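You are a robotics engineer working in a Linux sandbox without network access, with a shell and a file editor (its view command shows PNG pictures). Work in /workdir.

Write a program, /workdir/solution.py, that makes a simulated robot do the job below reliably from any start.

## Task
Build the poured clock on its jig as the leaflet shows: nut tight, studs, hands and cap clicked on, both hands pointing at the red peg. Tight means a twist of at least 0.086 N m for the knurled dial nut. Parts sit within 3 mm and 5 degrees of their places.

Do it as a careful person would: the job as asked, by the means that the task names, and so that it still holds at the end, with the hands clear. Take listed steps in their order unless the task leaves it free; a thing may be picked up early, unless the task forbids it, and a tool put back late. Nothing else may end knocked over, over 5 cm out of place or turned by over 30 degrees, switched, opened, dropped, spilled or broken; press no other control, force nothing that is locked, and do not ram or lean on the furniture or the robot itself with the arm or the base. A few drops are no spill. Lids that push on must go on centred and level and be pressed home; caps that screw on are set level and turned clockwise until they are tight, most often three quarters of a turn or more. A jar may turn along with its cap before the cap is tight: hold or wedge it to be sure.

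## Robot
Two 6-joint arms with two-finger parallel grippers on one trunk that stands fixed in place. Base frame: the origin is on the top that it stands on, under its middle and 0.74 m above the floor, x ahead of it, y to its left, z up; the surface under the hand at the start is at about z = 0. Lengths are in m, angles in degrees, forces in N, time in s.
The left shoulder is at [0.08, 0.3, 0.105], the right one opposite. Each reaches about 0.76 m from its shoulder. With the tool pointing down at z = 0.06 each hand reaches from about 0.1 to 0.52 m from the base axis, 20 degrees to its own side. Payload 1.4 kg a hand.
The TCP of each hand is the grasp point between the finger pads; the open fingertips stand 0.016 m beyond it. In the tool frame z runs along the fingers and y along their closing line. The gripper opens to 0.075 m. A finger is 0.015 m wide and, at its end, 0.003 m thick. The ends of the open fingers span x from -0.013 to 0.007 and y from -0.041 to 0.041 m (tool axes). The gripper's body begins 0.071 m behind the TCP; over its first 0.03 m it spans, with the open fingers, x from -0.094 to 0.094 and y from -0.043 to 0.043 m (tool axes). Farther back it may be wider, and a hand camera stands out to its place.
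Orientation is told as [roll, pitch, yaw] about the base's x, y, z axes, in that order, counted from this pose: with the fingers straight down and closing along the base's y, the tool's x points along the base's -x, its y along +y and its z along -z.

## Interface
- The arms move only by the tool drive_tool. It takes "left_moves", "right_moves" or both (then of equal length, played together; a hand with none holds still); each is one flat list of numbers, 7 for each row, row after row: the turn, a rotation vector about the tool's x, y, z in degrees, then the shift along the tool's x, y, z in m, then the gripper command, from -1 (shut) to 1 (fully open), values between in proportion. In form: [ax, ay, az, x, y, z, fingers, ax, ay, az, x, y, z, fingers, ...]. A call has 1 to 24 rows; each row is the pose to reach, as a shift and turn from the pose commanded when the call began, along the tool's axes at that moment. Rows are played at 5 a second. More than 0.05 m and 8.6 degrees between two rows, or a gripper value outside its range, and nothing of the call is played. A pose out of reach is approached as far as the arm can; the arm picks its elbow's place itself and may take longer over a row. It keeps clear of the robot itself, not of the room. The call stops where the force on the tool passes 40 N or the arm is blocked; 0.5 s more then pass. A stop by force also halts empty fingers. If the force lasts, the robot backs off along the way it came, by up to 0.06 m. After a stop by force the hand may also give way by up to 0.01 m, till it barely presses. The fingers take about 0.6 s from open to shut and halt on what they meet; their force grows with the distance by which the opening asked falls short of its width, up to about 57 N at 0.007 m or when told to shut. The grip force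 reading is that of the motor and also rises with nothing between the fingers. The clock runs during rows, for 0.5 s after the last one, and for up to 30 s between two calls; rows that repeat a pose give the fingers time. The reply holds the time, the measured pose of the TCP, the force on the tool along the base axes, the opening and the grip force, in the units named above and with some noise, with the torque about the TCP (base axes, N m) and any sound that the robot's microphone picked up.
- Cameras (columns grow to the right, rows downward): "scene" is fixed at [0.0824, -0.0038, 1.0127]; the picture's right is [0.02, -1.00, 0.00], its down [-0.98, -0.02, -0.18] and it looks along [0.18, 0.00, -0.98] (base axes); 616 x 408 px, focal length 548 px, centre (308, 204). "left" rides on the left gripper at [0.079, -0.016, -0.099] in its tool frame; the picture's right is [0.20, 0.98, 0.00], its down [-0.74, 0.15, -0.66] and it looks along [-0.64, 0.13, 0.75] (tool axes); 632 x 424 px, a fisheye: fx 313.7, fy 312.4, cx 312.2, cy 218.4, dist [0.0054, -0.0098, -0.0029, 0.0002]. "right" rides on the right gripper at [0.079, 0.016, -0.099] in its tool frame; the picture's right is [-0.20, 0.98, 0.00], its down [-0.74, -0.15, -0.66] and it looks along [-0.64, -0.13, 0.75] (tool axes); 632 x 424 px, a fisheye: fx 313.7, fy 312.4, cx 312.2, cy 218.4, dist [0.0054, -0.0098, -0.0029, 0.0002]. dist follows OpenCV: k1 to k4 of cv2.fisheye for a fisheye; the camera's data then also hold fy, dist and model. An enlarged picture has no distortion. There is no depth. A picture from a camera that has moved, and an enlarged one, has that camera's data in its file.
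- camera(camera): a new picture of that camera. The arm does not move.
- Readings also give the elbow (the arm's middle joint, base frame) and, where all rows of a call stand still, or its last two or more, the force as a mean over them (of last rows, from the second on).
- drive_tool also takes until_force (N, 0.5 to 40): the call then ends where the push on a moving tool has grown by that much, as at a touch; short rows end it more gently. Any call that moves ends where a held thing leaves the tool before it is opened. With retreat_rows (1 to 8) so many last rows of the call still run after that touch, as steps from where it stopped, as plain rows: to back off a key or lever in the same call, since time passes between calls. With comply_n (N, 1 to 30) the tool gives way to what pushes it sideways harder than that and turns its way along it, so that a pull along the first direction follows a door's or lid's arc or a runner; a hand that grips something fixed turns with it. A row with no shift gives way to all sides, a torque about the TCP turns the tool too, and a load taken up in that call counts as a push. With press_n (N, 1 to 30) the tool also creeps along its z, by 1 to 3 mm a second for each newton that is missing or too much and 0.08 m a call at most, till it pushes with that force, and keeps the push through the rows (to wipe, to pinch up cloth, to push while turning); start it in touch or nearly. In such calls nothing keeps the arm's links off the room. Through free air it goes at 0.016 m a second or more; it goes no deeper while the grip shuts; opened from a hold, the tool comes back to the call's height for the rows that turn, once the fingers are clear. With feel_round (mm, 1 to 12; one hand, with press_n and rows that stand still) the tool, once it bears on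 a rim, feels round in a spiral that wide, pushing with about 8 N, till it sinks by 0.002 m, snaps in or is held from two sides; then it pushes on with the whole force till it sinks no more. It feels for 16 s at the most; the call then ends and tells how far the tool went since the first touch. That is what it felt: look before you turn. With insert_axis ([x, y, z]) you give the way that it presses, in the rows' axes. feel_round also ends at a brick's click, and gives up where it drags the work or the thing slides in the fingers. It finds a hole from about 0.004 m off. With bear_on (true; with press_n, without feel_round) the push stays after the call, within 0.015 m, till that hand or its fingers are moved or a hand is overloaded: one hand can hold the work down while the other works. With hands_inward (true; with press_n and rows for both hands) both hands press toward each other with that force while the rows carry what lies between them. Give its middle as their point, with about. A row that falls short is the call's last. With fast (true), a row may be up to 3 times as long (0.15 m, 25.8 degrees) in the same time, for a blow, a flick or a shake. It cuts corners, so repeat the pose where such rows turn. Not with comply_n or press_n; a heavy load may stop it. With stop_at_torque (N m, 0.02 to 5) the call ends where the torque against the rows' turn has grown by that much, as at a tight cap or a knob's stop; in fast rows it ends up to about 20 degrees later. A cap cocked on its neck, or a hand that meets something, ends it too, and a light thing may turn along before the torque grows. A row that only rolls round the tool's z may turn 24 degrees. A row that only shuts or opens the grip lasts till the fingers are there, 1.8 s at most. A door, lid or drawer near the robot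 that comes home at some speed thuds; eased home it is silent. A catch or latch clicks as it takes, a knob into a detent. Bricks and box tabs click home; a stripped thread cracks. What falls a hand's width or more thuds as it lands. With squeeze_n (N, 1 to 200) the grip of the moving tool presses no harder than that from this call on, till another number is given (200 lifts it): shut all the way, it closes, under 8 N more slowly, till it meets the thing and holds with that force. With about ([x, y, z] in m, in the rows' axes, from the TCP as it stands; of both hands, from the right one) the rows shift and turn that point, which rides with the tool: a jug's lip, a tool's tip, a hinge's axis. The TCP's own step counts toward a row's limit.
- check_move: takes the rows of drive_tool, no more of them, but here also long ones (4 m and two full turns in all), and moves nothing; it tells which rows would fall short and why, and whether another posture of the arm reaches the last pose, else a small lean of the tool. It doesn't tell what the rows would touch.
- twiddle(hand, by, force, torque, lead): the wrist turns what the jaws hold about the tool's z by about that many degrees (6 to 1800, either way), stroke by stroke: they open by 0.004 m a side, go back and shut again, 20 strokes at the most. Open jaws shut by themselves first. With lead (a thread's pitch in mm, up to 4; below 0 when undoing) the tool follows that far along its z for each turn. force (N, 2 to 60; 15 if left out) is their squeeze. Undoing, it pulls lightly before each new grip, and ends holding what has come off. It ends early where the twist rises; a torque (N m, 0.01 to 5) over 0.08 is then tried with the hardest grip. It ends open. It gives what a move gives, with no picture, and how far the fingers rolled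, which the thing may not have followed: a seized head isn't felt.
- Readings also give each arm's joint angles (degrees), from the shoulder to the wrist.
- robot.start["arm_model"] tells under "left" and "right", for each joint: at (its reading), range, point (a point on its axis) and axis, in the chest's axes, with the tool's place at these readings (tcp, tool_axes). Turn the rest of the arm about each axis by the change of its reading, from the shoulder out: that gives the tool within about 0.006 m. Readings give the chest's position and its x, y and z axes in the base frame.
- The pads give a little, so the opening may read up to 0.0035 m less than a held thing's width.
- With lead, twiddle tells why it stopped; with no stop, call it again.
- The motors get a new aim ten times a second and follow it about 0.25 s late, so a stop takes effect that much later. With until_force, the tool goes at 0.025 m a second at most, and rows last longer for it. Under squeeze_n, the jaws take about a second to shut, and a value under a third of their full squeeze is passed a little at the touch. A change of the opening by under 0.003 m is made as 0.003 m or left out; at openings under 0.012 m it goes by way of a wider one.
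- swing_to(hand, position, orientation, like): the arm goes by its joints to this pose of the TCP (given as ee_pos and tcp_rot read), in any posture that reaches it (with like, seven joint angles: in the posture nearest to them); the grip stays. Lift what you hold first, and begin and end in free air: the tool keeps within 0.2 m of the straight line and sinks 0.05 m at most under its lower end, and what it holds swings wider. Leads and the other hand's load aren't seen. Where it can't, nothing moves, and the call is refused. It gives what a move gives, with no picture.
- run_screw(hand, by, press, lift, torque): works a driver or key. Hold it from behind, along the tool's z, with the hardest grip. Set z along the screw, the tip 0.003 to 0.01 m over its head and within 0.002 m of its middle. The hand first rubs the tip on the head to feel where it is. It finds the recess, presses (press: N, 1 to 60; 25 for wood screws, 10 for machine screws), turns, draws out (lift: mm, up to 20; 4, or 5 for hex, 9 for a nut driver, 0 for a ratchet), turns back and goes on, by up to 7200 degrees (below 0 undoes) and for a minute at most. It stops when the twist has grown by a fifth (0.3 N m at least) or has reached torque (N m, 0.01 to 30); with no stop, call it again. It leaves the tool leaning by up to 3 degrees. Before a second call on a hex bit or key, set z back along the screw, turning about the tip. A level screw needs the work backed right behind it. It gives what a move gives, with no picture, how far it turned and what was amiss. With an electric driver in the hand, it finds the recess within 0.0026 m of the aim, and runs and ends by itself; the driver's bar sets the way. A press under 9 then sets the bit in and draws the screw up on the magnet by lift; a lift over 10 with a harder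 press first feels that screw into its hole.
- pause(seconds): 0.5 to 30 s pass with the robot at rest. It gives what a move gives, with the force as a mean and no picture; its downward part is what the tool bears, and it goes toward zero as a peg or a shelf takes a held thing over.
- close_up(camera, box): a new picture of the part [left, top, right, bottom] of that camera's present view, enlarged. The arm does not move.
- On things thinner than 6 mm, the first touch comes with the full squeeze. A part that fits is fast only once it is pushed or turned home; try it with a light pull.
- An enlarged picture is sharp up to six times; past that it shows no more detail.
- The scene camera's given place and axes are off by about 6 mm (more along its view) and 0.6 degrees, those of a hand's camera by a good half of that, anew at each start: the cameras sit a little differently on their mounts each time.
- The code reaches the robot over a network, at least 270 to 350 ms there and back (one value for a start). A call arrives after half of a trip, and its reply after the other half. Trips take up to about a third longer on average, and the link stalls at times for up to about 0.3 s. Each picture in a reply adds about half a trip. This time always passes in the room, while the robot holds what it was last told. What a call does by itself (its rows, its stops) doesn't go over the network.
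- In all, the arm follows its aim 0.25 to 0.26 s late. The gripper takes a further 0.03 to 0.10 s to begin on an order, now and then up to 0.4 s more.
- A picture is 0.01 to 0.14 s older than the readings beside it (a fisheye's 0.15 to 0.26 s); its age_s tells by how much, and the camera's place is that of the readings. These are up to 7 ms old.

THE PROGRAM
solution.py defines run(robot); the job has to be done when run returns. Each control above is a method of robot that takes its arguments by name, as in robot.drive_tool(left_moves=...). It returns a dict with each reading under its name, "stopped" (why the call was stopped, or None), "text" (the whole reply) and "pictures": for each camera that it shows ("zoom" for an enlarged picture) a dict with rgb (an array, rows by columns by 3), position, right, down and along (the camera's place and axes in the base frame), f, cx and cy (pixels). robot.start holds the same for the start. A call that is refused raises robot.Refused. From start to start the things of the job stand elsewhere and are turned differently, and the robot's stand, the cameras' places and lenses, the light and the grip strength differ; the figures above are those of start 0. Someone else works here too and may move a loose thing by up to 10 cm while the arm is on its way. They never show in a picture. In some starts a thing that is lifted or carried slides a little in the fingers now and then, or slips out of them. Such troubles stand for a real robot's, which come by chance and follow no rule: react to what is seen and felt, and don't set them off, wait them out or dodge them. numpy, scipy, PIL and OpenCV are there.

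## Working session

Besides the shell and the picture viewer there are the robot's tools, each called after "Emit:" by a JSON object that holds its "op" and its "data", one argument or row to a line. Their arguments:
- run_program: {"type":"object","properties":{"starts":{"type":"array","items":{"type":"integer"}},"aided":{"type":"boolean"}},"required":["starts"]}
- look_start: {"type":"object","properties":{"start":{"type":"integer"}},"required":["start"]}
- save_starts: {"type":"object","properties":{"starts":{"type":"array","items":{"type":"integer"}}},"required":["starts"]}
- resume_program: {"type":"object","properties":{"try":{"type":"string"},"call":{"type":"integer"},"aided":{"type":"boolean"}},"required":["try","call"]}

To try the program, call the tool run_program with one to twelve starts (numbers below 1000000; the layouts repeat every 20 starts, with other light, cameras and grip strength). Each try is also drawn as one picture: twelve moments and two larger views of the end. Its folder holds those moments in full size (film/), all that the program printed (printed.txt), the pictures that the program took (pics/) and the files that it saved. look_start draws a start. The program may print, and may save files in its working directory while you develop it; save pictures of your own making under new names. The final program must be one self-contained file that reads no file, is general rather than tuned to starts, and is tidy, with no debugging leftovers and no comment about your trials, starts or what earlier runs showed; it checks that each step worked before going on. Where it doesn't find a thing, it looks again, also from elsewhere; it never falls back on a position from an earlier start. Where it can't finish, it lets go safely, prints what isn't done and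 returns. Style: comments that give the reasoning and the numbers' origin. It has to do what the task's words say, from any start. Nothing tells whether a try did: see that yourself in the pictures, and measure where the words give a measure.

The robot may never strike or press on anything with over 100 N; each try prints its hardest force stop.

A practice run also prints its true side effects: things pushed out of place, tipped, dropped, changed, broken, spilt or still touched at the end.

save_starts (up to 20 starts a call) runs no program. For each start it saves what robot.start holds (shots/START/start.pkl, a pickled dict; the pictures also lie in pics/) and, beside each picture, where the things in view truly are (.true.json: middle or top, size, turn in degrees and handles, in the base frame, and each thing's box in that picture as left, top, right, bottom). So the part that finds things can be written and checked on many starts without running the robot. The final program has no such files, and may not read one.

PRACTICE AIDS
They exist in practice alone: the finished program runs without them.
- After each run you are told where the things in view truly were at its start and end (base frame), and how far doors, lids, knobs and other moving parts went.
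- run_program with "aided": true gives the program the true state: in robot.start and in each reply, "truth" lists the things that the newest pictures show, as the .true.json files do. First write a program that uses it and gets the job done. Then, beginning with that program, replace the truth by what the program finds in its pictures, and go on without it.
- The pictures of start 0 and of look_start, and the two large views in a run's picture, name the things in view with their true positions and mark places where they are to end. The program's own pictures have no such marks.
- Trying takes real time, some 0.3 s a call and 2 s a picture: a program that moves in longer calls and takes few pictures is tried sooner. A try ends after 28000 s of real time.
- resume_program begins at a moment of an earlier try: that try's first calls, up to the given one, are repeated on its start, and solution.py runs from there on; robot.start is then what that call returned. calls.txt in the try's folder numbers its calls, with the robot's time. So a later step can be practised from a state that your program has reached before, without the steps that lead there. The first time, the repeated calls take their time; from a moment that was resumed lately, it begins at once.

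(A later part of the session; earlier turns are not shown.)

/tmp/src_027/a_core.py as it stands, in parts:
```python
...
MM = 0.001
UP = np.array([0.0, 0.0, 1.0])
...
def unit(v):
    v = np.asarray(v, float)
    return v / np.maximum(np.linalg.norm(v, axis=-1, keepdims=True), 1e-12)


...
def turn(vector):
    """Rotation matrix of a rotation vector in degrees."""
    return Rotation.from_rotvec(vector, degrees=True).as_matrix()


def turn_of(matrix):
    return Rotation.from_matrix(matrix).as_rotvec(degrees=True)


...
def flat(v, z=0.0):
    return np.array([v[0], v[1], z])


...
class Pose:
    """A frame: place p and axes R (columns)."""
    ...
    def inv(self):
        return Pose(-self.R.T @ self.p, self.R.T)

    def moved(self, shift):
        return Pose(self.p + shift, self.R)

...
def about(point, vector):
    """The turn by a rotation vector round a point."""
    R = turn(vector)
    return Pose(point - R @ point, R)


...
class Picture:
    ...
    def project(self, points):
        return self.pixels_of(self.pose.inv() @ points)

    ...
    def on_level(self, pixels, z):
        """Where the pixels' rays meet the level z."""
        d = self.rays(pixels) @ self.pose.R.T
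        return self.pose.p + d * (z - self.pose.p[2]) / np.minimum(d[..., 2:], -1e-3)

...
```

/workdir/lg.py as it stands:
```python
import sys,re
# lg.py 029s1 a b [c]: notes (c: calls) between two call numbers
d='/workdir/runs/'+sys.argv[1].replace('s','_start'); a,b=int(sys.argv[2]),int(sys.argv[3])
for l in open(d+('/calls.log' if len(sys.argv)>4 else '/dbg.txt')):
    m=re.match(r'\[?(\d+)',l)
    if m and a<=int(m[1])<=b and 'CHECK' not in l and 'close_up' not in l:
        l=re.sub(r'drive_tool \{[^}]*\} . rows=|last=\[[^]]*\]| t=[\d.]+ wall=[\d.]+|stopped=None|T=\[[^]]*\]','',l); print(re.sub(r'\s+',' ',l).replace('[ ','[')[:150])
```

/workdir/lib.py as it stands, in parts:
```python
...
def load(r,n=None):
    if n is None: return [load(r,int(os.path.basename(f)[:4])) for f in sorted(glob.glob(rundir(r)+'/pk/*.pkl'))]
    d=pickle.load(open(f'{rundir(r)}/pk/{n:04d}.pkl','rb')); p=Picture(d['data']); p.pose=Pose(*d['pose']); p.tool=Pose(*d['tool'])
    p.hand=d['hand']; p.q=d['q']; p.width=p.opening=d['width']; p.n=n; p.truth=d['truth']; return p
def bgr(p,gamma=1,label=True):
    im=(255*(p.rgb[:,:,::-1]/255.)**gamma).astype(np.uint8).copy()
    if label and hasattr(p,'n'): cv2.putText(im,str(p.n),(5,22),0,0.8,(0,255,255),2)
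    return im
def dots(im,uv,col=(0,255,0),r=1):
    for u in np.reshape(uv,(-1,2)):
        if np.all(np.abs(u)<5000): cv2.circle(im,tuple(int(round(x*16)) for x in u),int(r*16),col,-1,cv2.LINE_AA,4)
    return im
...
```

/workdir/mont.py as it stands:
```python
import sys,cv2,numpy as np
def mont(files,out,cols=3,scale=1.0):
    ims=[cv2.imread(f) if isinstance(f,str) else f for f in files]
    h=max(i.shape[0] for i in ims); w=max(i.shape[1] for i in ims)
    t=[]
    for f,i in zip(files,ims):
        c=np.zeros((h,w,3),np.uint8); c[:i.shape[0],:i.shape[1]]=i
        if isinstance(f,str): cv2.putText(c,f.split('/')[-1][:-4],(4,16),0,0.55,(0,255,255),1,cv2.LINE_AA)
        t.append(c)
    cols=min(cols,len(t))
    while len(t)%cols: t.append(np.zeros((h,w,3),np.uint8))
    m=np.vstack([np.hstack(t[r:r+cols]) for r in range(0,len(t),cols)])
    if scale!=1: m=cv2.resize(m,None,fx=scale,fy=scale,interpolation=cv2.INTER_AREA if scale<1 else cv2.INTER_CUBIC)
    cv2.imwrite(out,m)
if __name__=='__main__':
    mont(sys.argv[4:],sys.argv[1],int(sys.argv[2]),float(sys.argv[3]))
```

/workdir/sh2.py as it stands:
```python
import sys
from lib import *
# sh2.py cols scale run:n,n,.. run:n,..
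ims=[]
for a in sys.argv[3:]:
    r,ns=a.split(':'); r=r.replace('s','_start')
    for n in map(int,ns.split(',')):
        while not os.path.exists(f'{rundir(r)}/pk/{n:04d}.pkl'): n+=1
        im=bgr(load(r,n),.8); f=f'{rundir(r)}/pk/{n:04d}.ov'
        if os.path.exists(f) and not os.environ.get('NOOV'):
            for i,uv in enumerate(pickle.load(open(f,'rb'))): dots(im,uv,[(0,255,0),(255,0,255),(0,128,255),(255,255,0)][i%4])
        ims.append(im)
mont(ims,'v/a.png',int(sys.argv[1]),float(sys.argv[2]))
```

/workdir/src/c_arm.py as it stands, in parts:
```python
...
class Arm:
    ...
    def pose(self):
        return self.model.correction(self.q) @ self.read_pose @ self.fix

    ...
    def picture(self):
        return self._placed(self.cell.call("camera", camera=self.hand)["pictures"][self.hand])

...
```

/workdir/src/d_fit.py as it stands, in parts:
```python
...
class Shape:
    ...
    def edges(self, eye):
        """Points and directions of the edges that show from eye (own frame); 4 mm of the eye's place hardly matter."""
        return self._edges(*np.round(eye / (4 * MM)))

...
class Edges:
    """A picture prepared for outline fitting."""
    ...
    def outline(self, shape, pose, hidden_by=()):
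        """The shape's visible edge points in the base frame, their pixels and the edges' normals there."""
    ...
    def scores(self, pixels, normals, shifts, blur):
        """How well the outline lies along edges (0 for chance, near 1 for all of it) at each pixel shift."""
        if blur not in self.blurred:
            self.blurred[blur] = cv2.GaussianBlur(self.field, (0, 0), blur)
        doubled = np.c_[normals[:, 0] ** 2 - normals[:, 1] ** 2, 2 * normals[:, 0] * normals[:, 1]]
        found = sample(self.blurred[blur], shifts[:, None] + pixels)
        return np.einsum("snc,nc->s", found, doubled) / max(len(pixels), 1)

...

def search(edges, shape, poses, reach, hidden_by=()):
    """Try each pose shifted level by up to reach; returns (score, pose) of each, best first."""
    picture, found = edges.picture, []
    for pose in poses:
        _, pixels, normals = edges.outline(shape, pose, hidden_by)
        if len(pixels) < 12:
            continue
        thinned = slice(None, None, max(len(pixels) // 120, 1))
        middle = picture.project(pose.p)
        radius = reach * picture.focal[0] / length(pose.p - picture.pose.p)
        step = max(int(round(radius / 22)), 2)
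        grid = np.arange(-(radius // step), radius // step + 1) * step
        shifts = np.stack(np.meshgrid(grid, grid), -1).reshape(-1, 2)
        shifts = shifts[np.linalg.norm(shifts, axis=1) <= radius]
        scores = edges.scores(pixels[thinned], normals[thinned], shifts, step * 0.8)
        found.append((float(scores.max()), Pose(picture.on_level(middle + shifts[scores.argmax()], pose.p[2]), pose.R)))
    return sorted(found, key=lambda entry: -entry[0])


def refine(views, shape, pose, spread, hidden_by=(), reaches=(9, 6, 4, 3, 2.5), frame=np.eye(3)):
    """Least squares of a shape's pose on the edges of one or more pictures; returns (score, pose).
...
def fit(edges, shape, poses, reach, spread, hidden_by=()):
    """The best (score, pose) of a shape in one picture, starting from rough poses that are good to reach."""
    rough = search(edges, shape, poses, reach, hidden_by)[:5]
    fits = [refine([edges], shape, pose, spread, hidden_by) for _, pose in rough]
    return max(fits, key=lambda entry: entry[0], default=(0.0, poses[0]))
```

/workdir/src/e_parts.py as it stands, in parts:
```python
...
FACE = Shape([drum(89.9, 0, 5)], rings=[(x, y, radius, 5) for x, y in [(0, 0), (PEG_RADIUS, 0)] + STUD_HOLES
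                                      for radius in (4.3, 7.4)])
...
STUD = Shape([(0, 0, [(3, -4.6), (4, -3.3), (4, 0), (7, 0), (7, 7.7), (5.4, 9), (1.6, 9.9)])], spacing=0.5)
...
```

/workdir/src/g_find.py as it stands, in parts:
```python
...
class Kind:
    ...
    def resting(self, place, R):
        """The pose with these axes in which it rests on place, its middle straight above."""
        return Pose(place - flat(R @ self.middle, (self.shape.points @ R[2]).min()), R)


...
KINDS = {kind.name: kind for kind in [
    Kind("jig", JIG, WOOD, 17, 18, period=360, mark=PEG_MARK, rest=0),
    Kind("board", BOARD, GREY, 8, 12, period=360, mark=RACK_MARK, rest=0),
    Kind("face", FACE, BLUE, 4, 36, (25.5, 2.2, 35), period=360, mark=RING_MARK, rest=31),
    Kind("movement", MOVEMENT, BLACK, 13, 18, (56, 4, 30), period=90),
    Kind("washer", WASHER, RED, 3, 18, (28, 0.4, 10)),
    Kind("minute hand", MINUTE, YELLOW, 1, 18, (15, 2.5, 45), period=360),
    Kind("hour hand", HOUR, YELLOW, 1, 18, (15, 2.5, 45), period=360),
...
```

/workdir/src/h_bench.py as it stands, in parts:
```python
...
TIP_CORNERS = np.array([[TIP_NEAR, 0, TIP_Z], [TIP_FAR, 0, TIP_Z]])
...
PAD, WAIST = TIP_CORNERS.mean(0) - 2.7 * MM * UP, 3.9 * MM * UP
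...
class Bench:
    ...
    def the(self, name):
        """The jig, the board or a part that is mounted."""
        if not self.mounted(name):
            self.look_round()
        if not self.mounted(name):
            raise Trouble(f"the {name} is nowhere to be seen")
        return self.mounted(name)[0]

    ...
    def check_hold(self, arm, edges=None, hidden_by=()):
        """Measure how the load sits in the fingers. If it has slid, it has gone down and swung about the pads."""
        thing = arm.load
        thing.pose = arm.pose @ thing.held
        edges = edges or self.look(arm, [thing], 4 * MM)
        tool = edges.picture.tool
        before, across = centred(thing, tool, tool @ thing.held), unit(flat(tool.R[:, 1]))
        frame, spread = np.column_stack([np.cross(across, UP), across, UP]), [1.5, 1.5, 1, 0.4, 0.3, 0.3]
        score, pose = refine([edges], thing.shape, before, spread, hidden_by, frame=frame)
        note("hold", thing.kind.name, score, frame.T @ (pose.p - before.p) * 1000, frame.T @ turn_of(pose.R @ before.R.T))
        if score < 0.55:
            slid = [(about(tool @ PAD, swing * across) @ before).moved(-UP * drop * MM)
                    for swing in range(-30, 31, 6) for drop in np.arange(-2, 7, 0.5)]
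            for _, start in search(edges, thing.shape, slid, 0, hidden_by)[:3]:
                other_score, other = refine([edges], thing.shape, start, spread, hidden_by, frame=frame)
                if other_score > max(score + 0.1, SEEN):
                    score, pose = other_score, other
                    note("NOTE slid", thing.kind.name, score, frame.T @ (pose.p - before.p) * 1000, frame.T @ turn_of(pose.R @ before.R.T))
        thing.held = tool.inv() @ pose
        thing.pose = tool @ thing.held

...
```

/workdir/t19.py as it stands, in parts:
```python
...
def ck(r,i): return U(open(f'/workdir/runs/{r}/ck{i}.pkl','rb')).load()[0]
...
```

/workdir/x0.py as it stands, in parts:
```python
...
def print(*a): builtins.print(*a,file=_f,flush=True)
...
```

View /workdir/v/a.png

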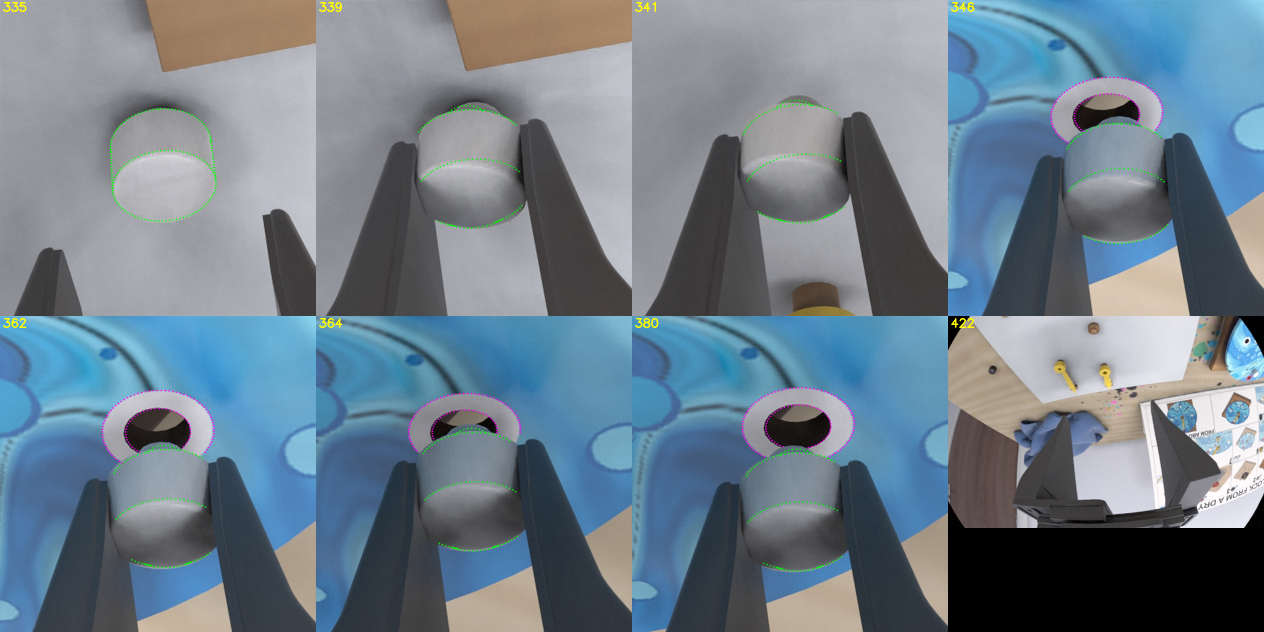

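```bash
cd /workdir && python3 - <<'E'
p='src/d_fit.py'; s=open(p).read()
s=s.replace('''def search(edges, shape, poses, reach, hidden_by=()):
    """Try each pose shifted level by up to reach; returns (score, pose) of each, best first."""
''','''CHANCE = 0.2  # the score that an outline can get where there is no such thing


def search(edges, shape, poses, reach, hidden_by=()):
    """Try each pose shifted level by up to reach; returns the best place of each, likeliest first."""
''')
s=s.replace('''        found.append((float(scores.max()), Pose(picture.on_level(middle + shifts[scores.argmax()], pose.p[2]), pose.R)))
    return sorted(found, key=lambda entry: -entry[0])
''','''        place = picture.on_level(middle + shifts[scores.argmax()], pose.p[2])
        found.append(((scores.max() - CHANCE / 2) * len(pixels), Pose(place, pose.R)))
    return [pose for _, pose in sorted(found, key=lambda entry: -entry[0])]
''')
s=s.replace('''    """The best (score, pose) of a shape in one picture, starting from rough poses that are good to reach."""
    rough = search(edges, shape, poses, reach, hidden_by)[:5]
    fits = [refine([edges], shape, pose, spread, hidden_by) for _, pose in rough]
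    return max(fits, key=lambda entry: entry[0], default=(0.0, poses[0]))
''','''    """The best (score, pose) of a shape in one picture, starting from rough poses that are good to reach.

    Best is what explains the most edge: an upright stud's short outline also fits the head of one with its stem up.
    """
    def explained(entry):
        return (entry[0] - CHANCE) * len(edges.outline(shape, entry[1], hidden_by)[1])
    rough = search(edges, shape, poses, reach, hidden_by)[:max(5, len(poses) // 2)]
    return max((refine([edges], shape, pose, spread, hidden_by) for pose in rough), key=explained, default=(0.0, poses[0]))
''')
open(p,'w').write(s)
p='src/h_bench.py'; s=open(p).read()
s=s.replace("for _, start in search(edges","for start in search(edges")
open(p,'w').write(s)
E
cat > t24.py <<'E'
from lib import *
import re
for d in sorted(glob.glob('runs/02[79]_*')):
    L=[l for l in open(d+'/dbg.txt')]; out=''
    for i,l in enumerate(L):
        m=re.match(r'\[(\d+)\] spot (stud|nut|cap) (\S+) \[([^]]*)\] (\S+)',l)
        if m and 'width' in L[i-1] and float(m[5])==0:
            n=int(m[1]); K=KINDS[m[2]]; P=Pose(np.array(m[4].split(),float)*MM); p=load(os.path.basename(d),n); e=Edges(p)
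            across=unit(flat(p.tool.R[:,1])); low=(P@K.shape.points)[:,2].min()
            poses=[K.resting(flat(P@K.middle,low),turn(s*across)) for s in range(-24,25,4)]
            s0,P0=fit(e,K.shape,[P],.0025,[0,0,0,3,3,0])
            s,Q=fit(e,K.shape,poses,.0025,[1.5,1.5,0,3,3,0]); t=turn_of(Q.R)
            out+=f'{n}{m[2][0]} {s0:.2f}>{s:.2f} {t@across:.0f},{t@np.cross(across,UP):.0f}| '
    print(os.path.basename(d),out)
E
python3 t24.py
```

```text
027_start0 272n 0.65>0.65 0,0| 396s 0.65>0.65 -0,-0| 426s 0.65>0.66 -0,1| 456s 0.67>0.68 -0,0| 510s 0.66>0.67 -2,-0| 607c 0.64>0.73 -12,-0| 
027_start1 
027_start2 176n 0.61>0.64 1,-0| 290s 0.41>0.45 -1,-1| 321s 0.57>0.65 -1,-0| 434s 0.59>0.61 0,1| 461s 0.65>0.75 -1,-1| 522s 0.64>0.72 -2,-2| 633c 0.89>0.91 8,0| 
027_start3 250n 0.72>0.72 1,0| 366s 0.66>0.70 -1,-0| 400s 0.67>0.70 -1,1| 434s 0.66>0.66 -0,0| 467s 0.72>0.74 -1,-0| 
029_start1 277n 0.71>0.72 1,0| 393s 0.74>0.73 0,-0| 427s 0.62>0.64 -1,1| 460s 0.76>0.77 -0,1| 599s 0.61>0.82 3,1| 717s 0.45>0.71 -4,-0| 861s 0.28>0.61 9,-0| 1025s 0.32>0.57 12,-0| 
029_start17 277n 0.68>0.70 1,1| 399s 0.67>0.68 -1,-0| 436s 0.65>0.68 -1,-1| 473s 0.69>0.69 -1,-0| 502s 0.72>0.75 -1,-0| 756c 0.93>0.91 7,-0| 
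029_start18 208n 0.57>0.59 -1,-0| 338s 0.71>0.72 -1,0| 369s 0.67>0.68 -0,-0| 404s 0.81>0.81 -1,-0| 441s 0.69>0.69 0,0| 553c 0.88>0.90 7,-0| 
029_start3 181n 0.72>0.72 0,0| 303s 0.62>0.65 -2,0| 340s 0.70>0.73 -1,0| 377s 0.67>0.67 -0,0| 408s 0.59>0.73 0,-2| 558c 0.85>0.88 4,0| 
029_start7 269n 0.75>0.75 1,0| 388s 0.70>0.74 -1,0| 420s 0.78>0.80 -1,1| 482s 0.69>0.56 7,-0| 604s 0.50>0.49 -0,1| 754s 0.35>0.48 12,1| 897s 0.31>0.57 12,-0| 
029_start9 183n 0.67>0.68 1,0| 299s 0.72>0.72 -0,-0| 339s 0.50>0.50 0,1| 501s 0.70>0.73 -2,-1| 538s 0.63>0.62 0,-0| 605s 0.52>0.59 1,0| 692s 0.52>0.55 4,-1| 
```

```bash
cd /workdir && cat > t25.py <<'E'
from lib import *
K=KINDS['stud']; ims=[]
for r,n,P in [('029_start9',339,(279.3,-301.8,9)),('029_start9',341,(280.8,-300.8,21.4)),('029_start18',404,(272,-190.2,9))]:
    p=load(r,n); e=Edges(p); across=unit(flat(p.tool.R[:,1])); res=[]
    for s in range(-24,25,4):
        sc,Q=fit(e,STUD,[K.resting(np.array(P)*MM,turn(s*across))],.003,[1,1,0,3,3,0.5]); res.append((sc,s,Q,len(e.outline(STUD,Q)[1])))
    print(n,[(s,round(sc,2),k) for sc,s,Q,k in res])
    sc,s,Q,k=max(res,key=lambda x:x[0]); c=p.project(Q@K.middle).astype(int)
    im=bgr(p,1)[c[1]-200:c[1]+200,c[0]-200:c[0]+200].astype(float); im=np.clip((im-im.min())/(im.max()-im.min())*255,0,255).astype(np.uint8)
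    ims.append(dots(im,e.outline(STUD,Q)[1][::2]-c+200,(0,0,255)))
mont(ims,'v/a.png',3,1)
E
python3 t25.py
```

```text
339 [(-24, 0.43, 89), (-20, 0.41, 87), (-16, 0.43, 86), (-12, 0.48, 87), (-8, 0.38, 90), (-4, 0.49, 111), (0, 0.49, 112), (4, 0.46, 112), (8, 0.37, 116), (12, 0.36, 118), (16, 0.35, 156), (20, 0.31, 161), (24, 0.3, 128)]
341 [(-24, 0.34, 90), (-20, 0.33, 86), (-16, 0.36, 88), (-12, 0.34, 88), (-8, 0.31, 94), (-4, 0.42, 112), (0, 0.42, 111), (4, 0.39, 113), (8, 0.35, 115), (12, 0.35, 118), (16, 0.28, 119), (20, 0.27, 119), (24, 0.27, 129)]
404 [(-24, 0.33, 84), (-20, 0.31, 82), (-16, 0.27, 79), (-12, 0.26, 74), (-8, 0.39, 78), (-4, 0.4, 84), (0, 0.8, 101), (4, 0.63, 100), (8, 0.34, 103), (12, 0.31, 102), (16, 0.25, 103), (20, 0.28, 104), (24, 0.27, 109)]
```

View /workdir/v/a.png

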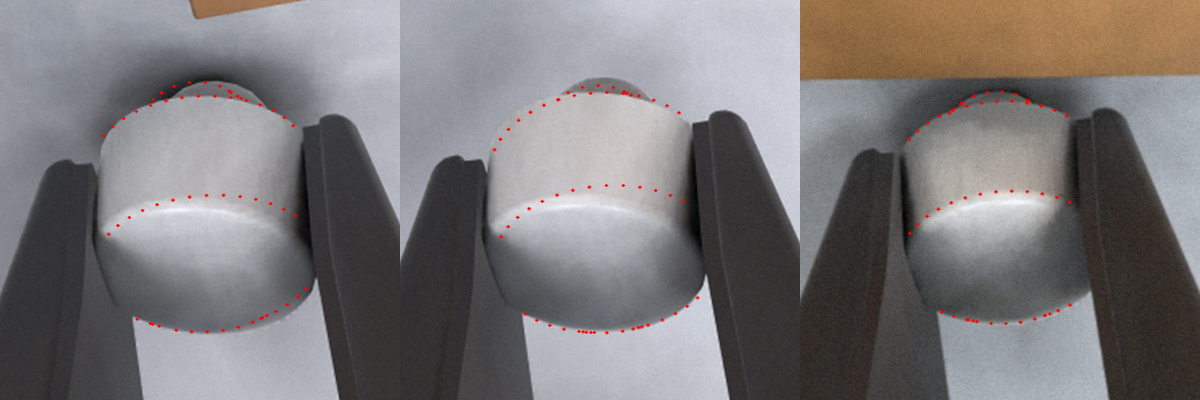

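```bash
cd /workdir && for r in 029s1 029s17 029s18 029s3 029s7 029s9 027s0 027s2 027s3 026s6; do echo $r $(awk '/===== face/,/===== nut on/' runs/${r/s/_start}/dbg.txt | grep -E 'hold|line up|LOST|sink|laid' | sed -E 's/hold face ([0-9.]+).*/h\1/; s/line up ([0-9.]+) \[([^]]*)\].*/L\1 \2/; s/sink ([0-9]+)\.00 \[[^]]* ([-0-9.]+) *\] .*/s\1:\2/; s/laid.*//; s/^\[[0-9]+\] ([hs])/\1/') | cut -c1-330; done; python3 sh2.py 4 0.5 029s1:151 029s17:156 029s9:150,152 029s3:148 029s7:150 029s18:170 027s2:145
```

```text
029s1 h0.77 h0.74 [148] L0.51 310.4 -51.9 38. s17:-1.4 h0.73 [151] LOST the seat of the face is not where it was h0.76 h0.74 [245] L0.48 311.1 -52.7 38. s17:-0.4 h0.75 [248] L0.65 311.2 -52.5 38. s10:0.7 s3:0.1 [252]
029s17 h0.78 h0.41 [149] L0.56 311.5 -0.9 38. h0.36 [151] L0.51 311.3 -1.4 38. s17:1.4 h0.36 [154] L0.49 309.2 -1. 38. h0.37 [156] LOST the seat of the face is not where it was h0.77 h0.70 [250] L0.61 311.5 -1.2 38. s17:1.4 h0.76 [253] L0.71 310.5 -1.7 38. s10:0.6 s3:0.7 [256]
029s18 h0.78 h0.61 h0.60 [174] L0.56 324.6 24.8 38. h0.58 [176] L0.50 324. 24.1 38. s17:0.4 h0.55 [179] L0.70 324. 24.2 38. s10:0. s3:1. [183]
029s3 h0.77 h0.69 [147] L0.63 313.1 -0.1 38. h0.77 [149] L0.53 311.7 -1.5 38. s17:0.4 h0.77 [152] L0.71 311.4 -1.7 38. s10:1. s3:0.6 [156]
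029s7 h0.80 h0.78 [234] L0.56 273.1 -52.1 38. s17:1.1 h0.78 [237] L0.49 268.8 -51.3 38. h0.81 [239] L0.56 273.2 -51.7 38. h0.80 [241] L0.69 271.7 -52.1 38. s10:1.2 s3:0.9 [245]
029s9 h0.79 h0.75 [145] L0.45 311.8 -0.6 38. s17:2.3 h0.72 [150] L0.35 306.7 -3.1 38. h0.75 [152] L0.34 308.9 0.9 38. h0.76 [154] L0.58 312.2 -1.3 38. s10:-0.2 s3:1.4 [158]
027s0 h0.73 h0.63 [243] L0.45 311.3 -1.1 38. h0.71 [245] L0.38 311.8 -0.8 38. h0.71 [247] L0.39 310.9 -1.4 38. s17:0.6 h0.72 [250] L0.62 311.3 -1.5 38. s10:0.1 s3:-0.2 sink -0.50 [ 0.4 -0.6 0.4] [-0.7 1. -0.7]
027s2 h0.81 h0.81 [145] L0.61 327.4 -27.1 38. h0.79 [147] L0.65 327.3 -26.4 38. s17:0.6 h0.78 [150] L0.67 327.6 -26.5 38. s10:0.7 s3:1.5 sink -0.50 [ 0.2 -0.7 0.5] [ 1.3 -1.7 -0.5]
027s3 h0.77 h0.68 [221] L0.66 313.2 -1. 38. h0.76 [223] L0.59 312.8 -1.3 38. s17:-0. h0.77 [226] L0.75 312.6 -1.8 38. s10:0.7 s3:1.2 sink -0.50 [ 0.7 -0.4 1. ] [ 1.9 -2.6 -0.2]
026s6 h0.77 h0.68 [147] L0.55 313.4 -1.5 38. h0.76 [149] L0.52 312.7 -1.6 38. s17:-0.4 h0.75 [152] L0.73 312.6 -2.3 38. s10:-0.1 s3:0.2 sink -0.50 [ 0.2 -1.1 0.8] [-0.3 0.8 0.7]
```

View /workdir/v/a.png

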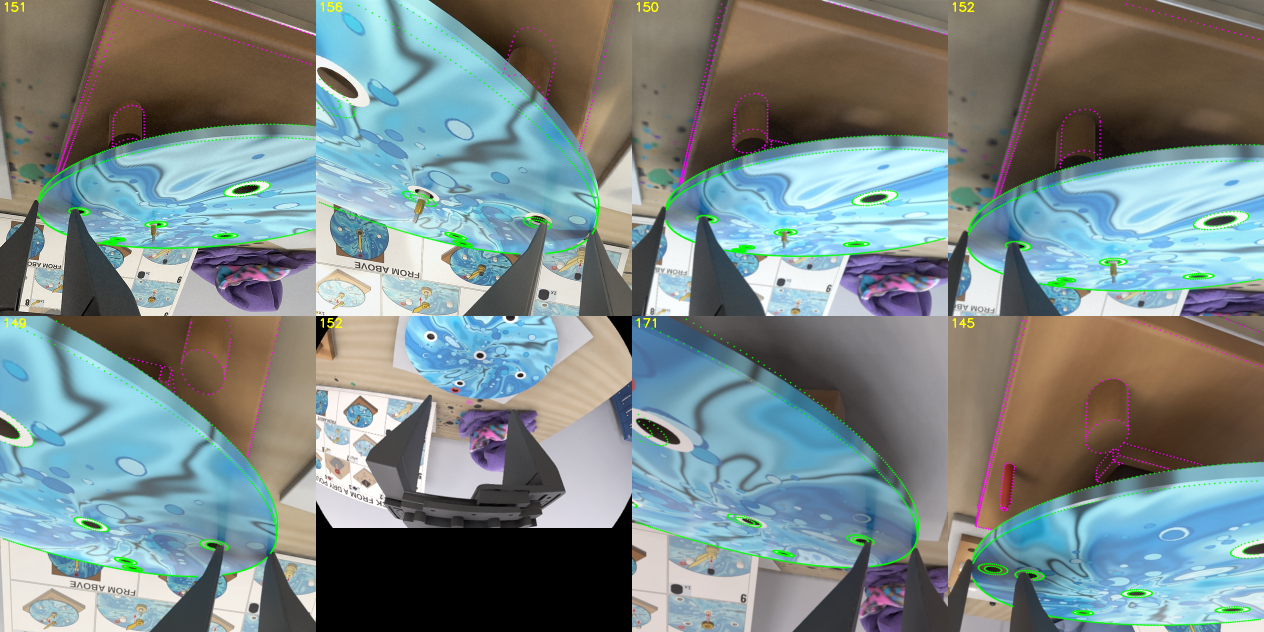

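```bash
cd /workdir && for r in 029s17 029s18 029s3 027s0 027s2 027s3 026s6; do echo "## $r"; awk '/===== minute/,/===== cap/' runs/${r/s/_start}/dbg.txt | grep -E 'plan|line up|LOST|sink|circled|pressed|NOTE' | sed -E 's/ +/ /g; s/\[ /[/g; s/line up ([0-9.]+) \[([^]]*)\] (\[[^]]*\]).*/L\1 \2 \3/; s/minute hand//' | head -$([ $r = 029s17 ] && echo 22 || echo 9) | cut -c1-90 | tr '\n' '|'; echo; done; python3 sh2.py 4 0.5 029s17:575,579,582,590,597 029s3:486,489 029s18:520
```

```text
## 029s17
[563] plan  0.59 (345,-308,36 y-0 l16) 27.00 (309,-1,79 y-1 l16)|[575] L0.73 314.3 -3.1 59.7 [3.8 -1.8 -17.2]|[577] L0.75 313.9 -2.7 59.7 [0.6 0.8 -15.1]|[579] sink 9.50 [0.6 0.2 1.1] [1.8 2.8 0.7]|[580] L0.76 314.3 -2.9 59.7 [-0.1 -0.4 -10.6]|[582] sink 1.00 [1.2 -0.5 4.8] [-0.7 0.1 5.8]|[584] circled [-0.3 0.6 4.8] [-0.8 -0.4 8.2]|[586] L0.76 314.3 -3.1 59.7 [0.1 -1.6 -16. ]|[588] L0.74 314.8 -3.5 59.7 [0.2 0.1 -15.7]|[589] sink 9.50 [-0.7 -0.3 0.6] [2.5 2.7 1.5]|[590] L0.77 314.2 -3.2 59.7 [0.2 0.5 -10.2]|[592] sink 1.00 [-0.5 -0.1 4.4] [-3.2 -3.5 6.6]|[594] circled [-0.3 -0. 4.6] [-2. -3. 6.7]|[596] L0.75 314.4 -3.4 59.7 [-0.4 -0.8 -16.3]|[598] sink 9.50 [-0.5 -0.9 1.6] [1.6 -0.1 6.2]|[599] L0.75 313.6 -3.3 59.7 [-0.3 0.9 -11.2]|[601] sink 1.00 [-0.6 0. 4.6] [1.5 0.8 10.4]|[603] circled [0. -0.4 4.5] [0.8 0.5 11.6]|[605] L0.76 313.9 -3.5 59.7 [0.6 -0.9 -15.3]|[607] sink 9.50 [-0.9 -0.8 2. ] [0.1 0.5 4.9]|[608] L0.75 313.4 -3.7 59.7 [0.6 0.7 -11.5]|[610] sink 1.00 [-0.6 -1.4 7.9] [-3. -2.9 19.2]|
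## 029s18
[505] plan  2.96 (351,-299,36 y-42 l16) 27.00 (326,23,79 y139 l16)|[519] L0.63 325.2 24. 59.7 [0.5 -0.3 -18.9]|[521] sink 9.50 [-0.9 0.3 -1. ] [1. 0.5 -0.8]|[522] L0.67 324.7 24.6 59.7 [0.6 0.3 -8.5]|[524] sink 1.00 [-0.6 -0.6 0. ] [2.7 2.9 5.2]|[530] pressed 8.50 [2.7 1. 13.3] [-0.7 -0.7 -1.2] 1|
## 029s3
[468] plan  0.59 (345,-306,36 y0 l16) 27.00 (310,-1,79 y-2 l16)|[480] L0.66 314.3 -3.1 59.7 [1.8 -3.4 -19.2]|[482] L0.74 313.4 -2. 59.7 [0.9 1.2 -14.7]|[484] L0.71 313.7 -2.6 59.7 [0.1 -0.4 -16.1]|[486] sink 9.50 [0.8 -0.9 -0.5] [-1.8 -2.4 -1.7]|[487] L0.74 314.3 -2.9 59.7 [-0.2 0.6 -9. ]|[489] sink 1.00 [-0.2 -1. 5.6] [-1. -2.4 11.8]|[491] circled [-0.8 -0.6 5.5] [-4.1 -4.1 11. ]|[493] L0.71 313.9 -2.5 59.7 [-0.6 0.6 -14.6]|
## 027s0
[568] plan  0.59 (348,-303,36 y1 l16) 27.00 (309,-1,79 y-1 l16)|[580] L0.65 314.4 -2.5 59.7 [3. -1.1 -18.7]|[582] L0.70 313.7 -2.2 59.7 [-1.1 -0.2 -15.5]|[584] sink 9.50 [-0.6 0.7 0.5] [0.5 1.4 1.5]|[585] L0.72 313.2 -1.7 59.7 [0.1 -0.1 -10.2]|[586] sink 1.00 [-0.6 0.4 1. ] [-1.8 -1.7 -0.2]|[591] pressed 8.50 [1.4 1.7 15.4] [-0.6 -0.8 -0.4] 1|
## 027s2
[584] plan  1.56 (347,-306,36 y-45 l16) 27.00 (329,-29,79 y140 l16)|[598] L0.66 327.2 -27.3 59.7 [-1.1 -0.3 -17.5]|[600] sink 9.50 [-0.3 -0.1 0.2] [0.3 -0.5 0. ]|[601] L0.71 326.8 -26.6 59.7 [-0.2 0.5 -9.8]|[603] sink 1.00 [-0.9 -0.1 5.9] [1.3 0.6 11. ]|[604] circled [-0.9 0. 5.8] [1.8 1.3 13. ]|[606] L0.69 326.9 -27.3 59.7 [0.4 -0.8 -15.9]|[608] sink 9.50 [-0.3 -0.3 -0. ] [1.1 1.2 0.5]|[609] L0.70 326.9 -26.8 59.7 [0.5 0.7 -9.6]|
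## 027s3
[525] plan  0.59 (345,-308,36 y-0 l16) 27.00 (310,-1,79 y-1 l16)|[537] L0.69 314.7 -3. 59.7 [2.6 -1.9 -17.9]|[539] L0.71 314.6 -2.8 59.7 [-0. 0.4 -16.2]|[541] sink 9.50 [0.1 -0.7 -0.8] [-1.5 -1.5 0.4]|[542] L0.76 315. -3. 59.7 [0.3 0.6 -8.9]|[544] sink 1.00 [-1.4 0.2 5.6] [1.2 0.9 15. ]|[545] circled [-0.9 0.2 5.9] [-2.8 -3.9 8.9]|[547] L0.71 313.8 -1.8 59.7 [-0.4 0.5 -15.6]|[549] sink 9.50 [-0.9 -0.4 -0.3] [-0.7 -2. -2.1]|
## 026s6
[440] plan  0.57 (346,-306,36 y0 l16) 27.00 (310,-2,79 y-0 l16)|[452] L0.72 313.7 -1.9 59.7 [2.3 -0.2 -18.5]|[454] L0.76 314. -1.6 59.7 [-0.6 -1. -15.7]|[456] sink 9.50 [-1.3 -0.4 -0.3] [-1.1 -1.1 -0.9]|[457] L0.80 313.6 -1.3 59.7 [0.9 0.8 -9.2]|[459] sink 1.00 [-0.3 -0.4 1. ] [0.4 1.2 2.8]|[464] pressed 8.50 [-0.8 -0.5 13. ] [-0.2 -0.6 -0.8] 1|
```

View /workdir/v/a.png

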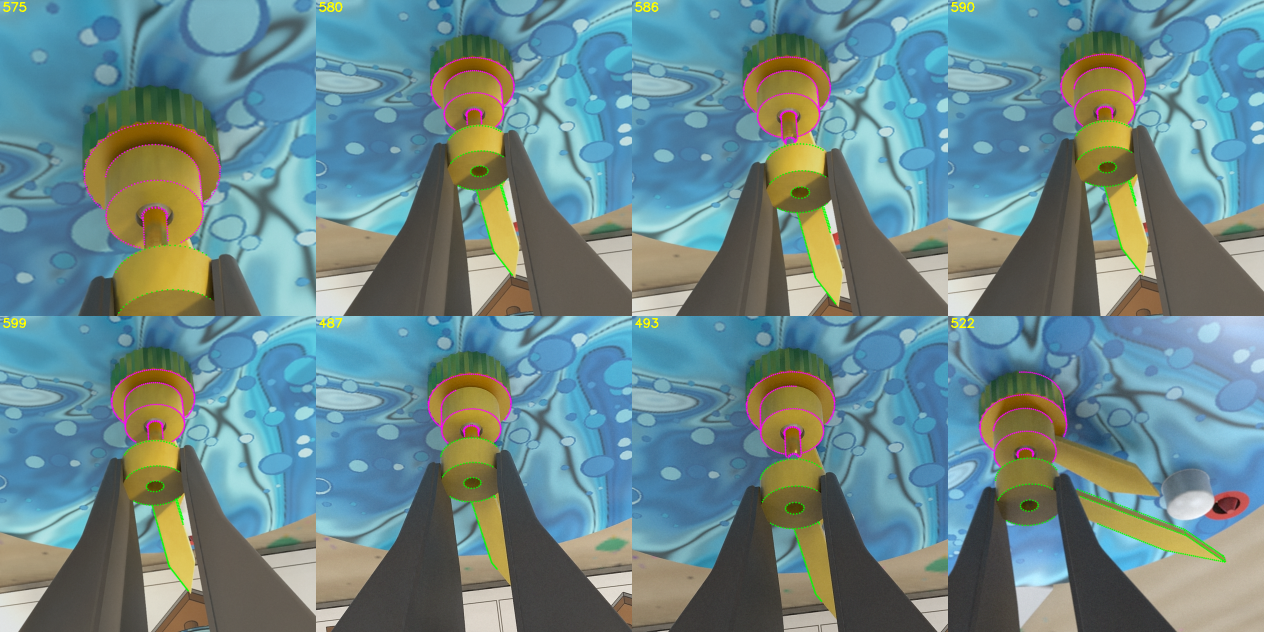

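```bash
cd /workdir && for r in 029s1 029s17 029s18 029s3 029s7 029s9 027s0 027s2 027s3 026s6; do f=runs/${r/s/_start}/dbg.txt; echo $r $(awk '/===== movement/,/===== washer/' $f | grep 'spot' | tail -1 | grep -oE '[0-9.]+ \[[^]]*\]' | head -1) W $(awk '/===== washer/,/===== face/' $f | grep 'line up' | tail -1 | grep -oE '\[[^]]* [^]]*\]' | head -1) F $(awk '/===== face/,/===== nut on/' $f | grep 'spot' | tail -1 | grep -oE '[0-9.]+ \[[^]]*\]' | head -1) N $(awk '/===== nut on/,/===== nut tight/' $f | grep 'line up' | tail -1 | grep -oE '\[[^]]* [^]]*\]' | head -1) $(grep 'plan face' $f | tail -1 | grep -oE '\([^)]*\)' | tail -1); done; grep -E 'hold face|slid face' runs/029_start17/dbg.txt runs/029_start18/dbg.txt | cut -d: -f2 | sed -E 's/ +/ /g'| head -12
```

```text
029s1 0.84 [311.1 -52.5 18. ] W [311.3 -52.7 34. ] F 0.77 [313.5 -52.7 38. ] N [312.6 -51.7 47. ] (306,25,57 y-1 l35)
029s17 0.81 [311.1 -1.5 18. ] W [312.4 -3.8 34. ] F 0.79 [312.1 -3. 38. ] N [312.4 -2.9 47. ] (308,76,57 y-1 l35)
029s18 0.78 [324.2 24.3 18. ] W [324.5 23.7 34. ] F 0.33 [324.7 25.7 38. ] N [326.1 23.6 47. ] (314,101,57 y4 l35)
029s3 0.80 [312. -0.6 18. ] W [313.3 -2.2 34. ] F 0.80 [311.8 -2.4 38. ] N [312.6 -2.1 47. ] (309,77,57 y-2 l35)
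029s7 0.82 [272. -52. 18.] W [272.8 -53.5 34. ] F 0.84 [273.2 -51.7 38. ] N [272.6 -52. 47. ] (241,-123,57 y-20 l35)
029s9 0.81 [311.4 -0.5 18. ] W [312. -1.8 34. ] F 0.76 [314.1 -1.3 38. ] N [312.5 -1. 47. ] (304,-78,57 y-1 l35)
027s0 0.77 [311.3 -1.4 18. ] W [312.3 -2.2 34. ] F 0.81 [310. -2. 38.] N [311.7 -1.7 47. ] (307,76,57 y-1 l35)
027s2 0.81 [326.9 -27. 18. ] W [327.3 -27.7 34. ] F 0.85 [326.7 -27.9 38. ] N [326.8 -26.9 47. ] (249,-28,57 y-85 l35)
027s3 0.81 [312.8 -1.2 18. ] W [313.4 -1.4 34. ] F 0.81 [312.7 -2.1 38. ] N [313. -1.6 47. ] (309,76,57 y-1 l35)
026s6 0.82 [312.3 -2.1 18. ] W [311.9 -2.4 34. ] F 0.77 [312.1 -3.8 38. ] N [312. -2.1 47. ] (307,75,57 y-0 l35)
[146] hold face 0.78 [-0.3 -0.3 0.1] [-0.1 0.1 -0.1]
[149] hold face 0.41 [-0.2 0. -0.2] [ 0.8 -0.3 0.9]
[151] hold face 0.36 [-0.3 -0.1 -0.2] [0.2 0.1 0.1]
[154] hold face 0.36 [-0.2 0. -0.2] [ 1.1 -0.1 0.3]
[156] hold face 0.37 [-0.1 -0. -0. ] [ 0.4 -0.1 0.2]
[247] hold face 0.77 [-0.5 -0.4 0.1] [-0. 0.1 0.2]
[250] hold face 0.70 [-0. -0. -0.] [-0.1 0. -0.1]
[253] hold face 0.76 [-0.2 -0.1 -0.1] [ 0.2 -0.1 0.2]
[150] hold face 0.78 [-0.2 -0.3 0.6] [ 0. -0.1 0.2]
[171] hold face 0.61 [-0.1 0.2 -0.1] [0.1 0.4 0.3]
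[174] hold face 0.60 [0.2 0.1 0.1] [-0.4 0.2 -0.1]
[176] hold face 0.58 [-0.4 0.5 -0.2] [ 0.7 -0.1 -0.2]
```

```bash
cd /workdir && python3 lg.py 029s18 176 190 | cut -c1-110; python3 sh2.py 3 0.66 029s17:146,149 029s18:174,179,187,208
```

```text
[176] hold face 0.58 [-0.4 0.5 -0.2] [0.7 -0.1 -0.2] 
[176] line up 0.50 [324. 24.1 38. ] [0.4 -1.3 -39.4] [-0.6 0.2 0.1] 
[178] sink 17.00 [0.2 -0.2 0.4] [-2.2 2.6 -1.6] 
[179] hold face 0.55 [-0.1 0.1 -0. ] [0.1 0.1 -0.3] 
[179] line up 0.70 [324. 24.2 38. ] [-0.4 0.3 -17.5] [-0.2 -0.2 0.4] 
[181] sink 10.00 [-0.4 -0.4 0. ] [1. -1. -1.2] 
[182] sink 3.00 [0.4 -0.1 1. ] [-2.2 2.8 0.4] 
[183] laid [1.5 -0.9 2.4] [-1.9 1.2 4.4] 
[187] spot face 0.33 [324.7 25.7 38. ] 0.00 [0.7 1.6 0. ] 
[187] ===== nut on the shaft 
```

View /workdir/v/a.png

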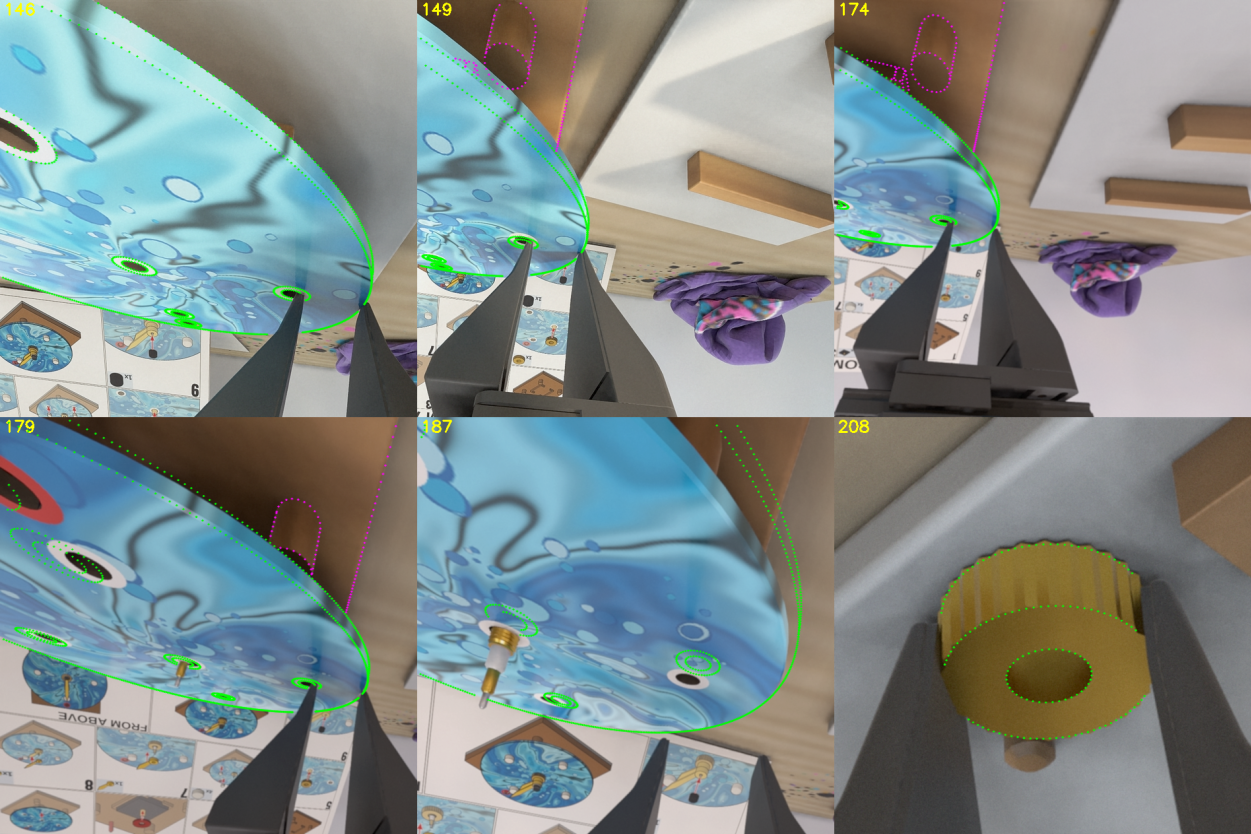

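```bash
cd /workdir && cat runs/02[679]_*/dbg.txt | python3 -c "
import sys,re,collections,numpy as np
d=collections.defaultdict(list)
for l in sys.stdin:
    m=re.match(r'\[\d+\] hold ([a-z ]+) ([\d.]+)',l)
    if m: d[m[1]].append(float(m[2]))
for k,v in d.items(): print(k,len(v),np.percentile(v,[0,10,25,50,90]).round(2))
"; grep -h 'NOTE slid' runs/029_*/dbg.txt | grep -v stud | sed -E 's/ +/ /g' | head
cat > t26.py <<'E'
from t19 import *
import time
for r,n0,ns,guess in [('029_start17',146,[149,154,156],None),('029_start18',150,[171,174,179],None)]:
    b=ck(r,3); face=b.the('face'); 
    txt=open(f'runs/{r}/dbg.txt').read(); m=[x for x in re.finditer(r'\[(\d+)\] spot face \S+ \[([^]]*)\]',txt) if int(x[1])<ns[0]][-1]; n=int(m[1]); P=np.array(m[2].split(),float)*MM
    p=load(r,n); sc,P=fit(Edges(p),FACE,[Pose(P,turn(UP*y)) for y in range(0,360,3)],.002,[0,0,3,2,2,0]); held=p.tool.inv()@P
    red=lambda Q: 0
    print(r,n,sc)
    for k in ns:
        e=Edges(load(r,k)); tool=e.picture.tool; before=tool@held; across=unit(flat(tool.R[:,1])); frame=np.column_stack([np.cross(across,UP),across,UP]); spread=[1.5,1.5,1,.4,.3,.3]
        s0=refine([e],FACE,before,spread,frame=frame)[0]; t0=time.time()
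        slid=[(about(tool@PAD,sw*across)@before).moved(-UP*d*MM) for sw in np.arange(-10,11)*.76 for d in np.arange(-2,7,.5)]
        s,Q=max((refine([e],FACE,st,spread,frame=frame) for st in search(e,FACE,slid,0)[:3]),key=lambda f:f[0])
        print(k,round(s0,2),round(s,2),frame.T@(Q.p-before.p)*1000,frame.T@turn_of(Q.R@before.R.T),round(time.time()-t0,1))
E
python3 t26.py
```

```text
movement 29 [0.59 0.66 0.67 0.73 0.81]
washer 48 [0.19 0.56 0.71 0.78 0.87]
face 50 [0.36 0.58 0.7  0.76 0.79]
nut 35 [0.08 0.53 0.59 0.66 0.75]
stud 175 [0.08 0.35 0.5  0.63 0.74]
hour hand 28 [0.2  0.77 0.82 0.84 0.89]
minute hand 48 [0.15 0.79 0.82 0.83 0.88]
cap 16 [0.17 0.48 0.87 0.94 0.96]
[534] NOTE slid cap 0.97 [ 0. -0.1 2.2] [-0. -5.9 0.2]
029_start17 144 0.7921080179647142
149 0.41 0.61 [-0.26  0.12 -2.24] [ 1.4  -2.23  0.88] 1.0
154 0.33 0.59 [-0.13  0.13 -3.38] [ 2.57 -2.34  1.34] 0.9
156 0.3 0.63 [-0.44  0.06 -3.19] [ 2.56 -2.26  1.45] 0.8
029_start18 169 0.5394530613977214
171 0.54 0.55 [ 0.01 -0.07  0.16] [0.29 0.35 0.68] 0.9
174 0.53 0.55 [ 0.19 -0.11  0.36] [-0.1   0.64  1.12] 0.8
179 0.52 0.52 [ 0.1  -0.06 -0.4 ] [0.54 0.39 0.48] 0.8
```

```bash
cd /workdir && cat > t26.py <<'E'
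from t19 import *
import time
for r,n,ns in [('029_start17',144,[146,149,154,156]),('029_start18',148,[150,169,171,174,179])]:
    txt=open(f'runs/{r}/dbg.txt').read(); m=re.search(rf'\[{n}\] spot face \S+ \[([^]]*)\]',txt); P=np.array(m[1].split(),float)*MM
    p=load(r,n); sc,P=fit(Edges(p),FACE,[Pose(P,turn(UP*y)) for y in range(0,360,3)],.002,[0,0,3,2,2,0]); held=p.tool.inv()@P
    print(r,n,sc)
    for k in ns:
        e=Edges(load(r,k)); tool=e.picture.tool; before=tool@held; across=unit(flat(tool.R[:,1])); frame=np.column_stack([np.cross(across,UP),across,UP]); spread=[3,3,2,1,1,3]
        pin=tool@TIP_CORNERS[0]; t0=time.time()
        slid=[(about(pin,frame@[sag,sw,0])@before).moved(-UP*d*MM) for sw in np.arange(-6,6.1,1) for sag in np.arange(-6,6.1,1) for d in (-1,0,1,2)]
        s,Q=max((refine([e],FACE,st,spread,frame=frame,reaches=(14,9,6,4,3,2.5)) for st in search(e,FACE,slid,0)[:8]),key=lambda f:f[0])
        s1,Q1=refine([e],FACE,before,spread,frame=frame,reaches=(40,30,20,14,9,6,4,3,2.5))
        print(k,round(s,2),frame.T@(Q@(before.inv()@pin)-pin)*1000,frame.T@turn_of(Q.R@before.R.T),round(time.time()-t0,1),'wide',round(s1,2))
E
python3 t26.py; python3 lg.py 029s18 140 172 | cut -c1-100
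```

```text
029_start17 144 0.7921080179647142
146 0.78 [-0.09  0.09  0.03] [-0.07  0.03 -0.06] 1.8 wide 0.78
149 0.72 [-1.1   0.05 -0.28] [ 2.68 -2.58  1.09] 1.6 wide 0.71
154 0.75 [ 0.16 -0.05 -0.69] [ 3.01 -2.99  0.98] 1.7 wide 0.75
156 0.75 [ 0.15 -0.03 -0.68] [ 3.01 -2.98  1.02] 1.7 wide 0.75
029_start18 148 0.7518222031444056
150 0.79 [-0.03 -0.38  0.49] [-0.08 -0.08  0.2 ] 1.8 wide 0.79
169 0.26 [ 1.89 -0.68  0.27] [-4.54  5.69  1.29] 1.6 wide 0.17
171 0.23 [-0.27 -0.37  1.33] [ 6.34  4.86 -0.2 ] 1.6 wide 0.05
174 0.33 [-0.41 -0.13 -0.24] [-1.41  3.75  0.  ] 1.8 wide 0.26
179 0.18 [ 0.56 -0.24  1.03] [6.44 4.74 0.43] 1.5 wide -0.04
[140] plan face 2.34 (222,251,50 y-76 l35) 31.00 (375,259,50 y89 l35) 
[144] spot face 0.76 [298.6 264.3 31. ] 0.00 [0.6 -0.6 0. ] 
[146] miss [-0.2 0.1 -0.1] 
[147] width 24.60 
[148] spot face 0.75 [299. 264.5 31. ] 0.00 [0.4 0.2 0. ] 
[150] hold face 0.78 [-0.2 -0.3 0.6] [0. -0.1 0.2] 
[153] set down [-1.3 1.1 0.2] [-2.8 1.5 -1.6] 
[160] spot face 0.65 [298.8 265.4 32.5] 0.31 [1.7 -0.5 0. ] 
[162] plan face 0.56 (292,343,52 y1 l35) 31.00 (314,101,57 y4 l35) 
[165] spot face 0.67 [296.6 265.3 32.5] 0.31 [-2.2 -0.1 0. ] 
[167] miss [1.2 0.5 0.6] 
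[168] width 24.30 
[169] spot face 0.63 [294.7 263.6 32.5] 0.31 [-2. -1.7 0. ] 
[171] hold face 0.61 [-0.1 0.2 -0.1] [0.1 0.4 0.3] 
```

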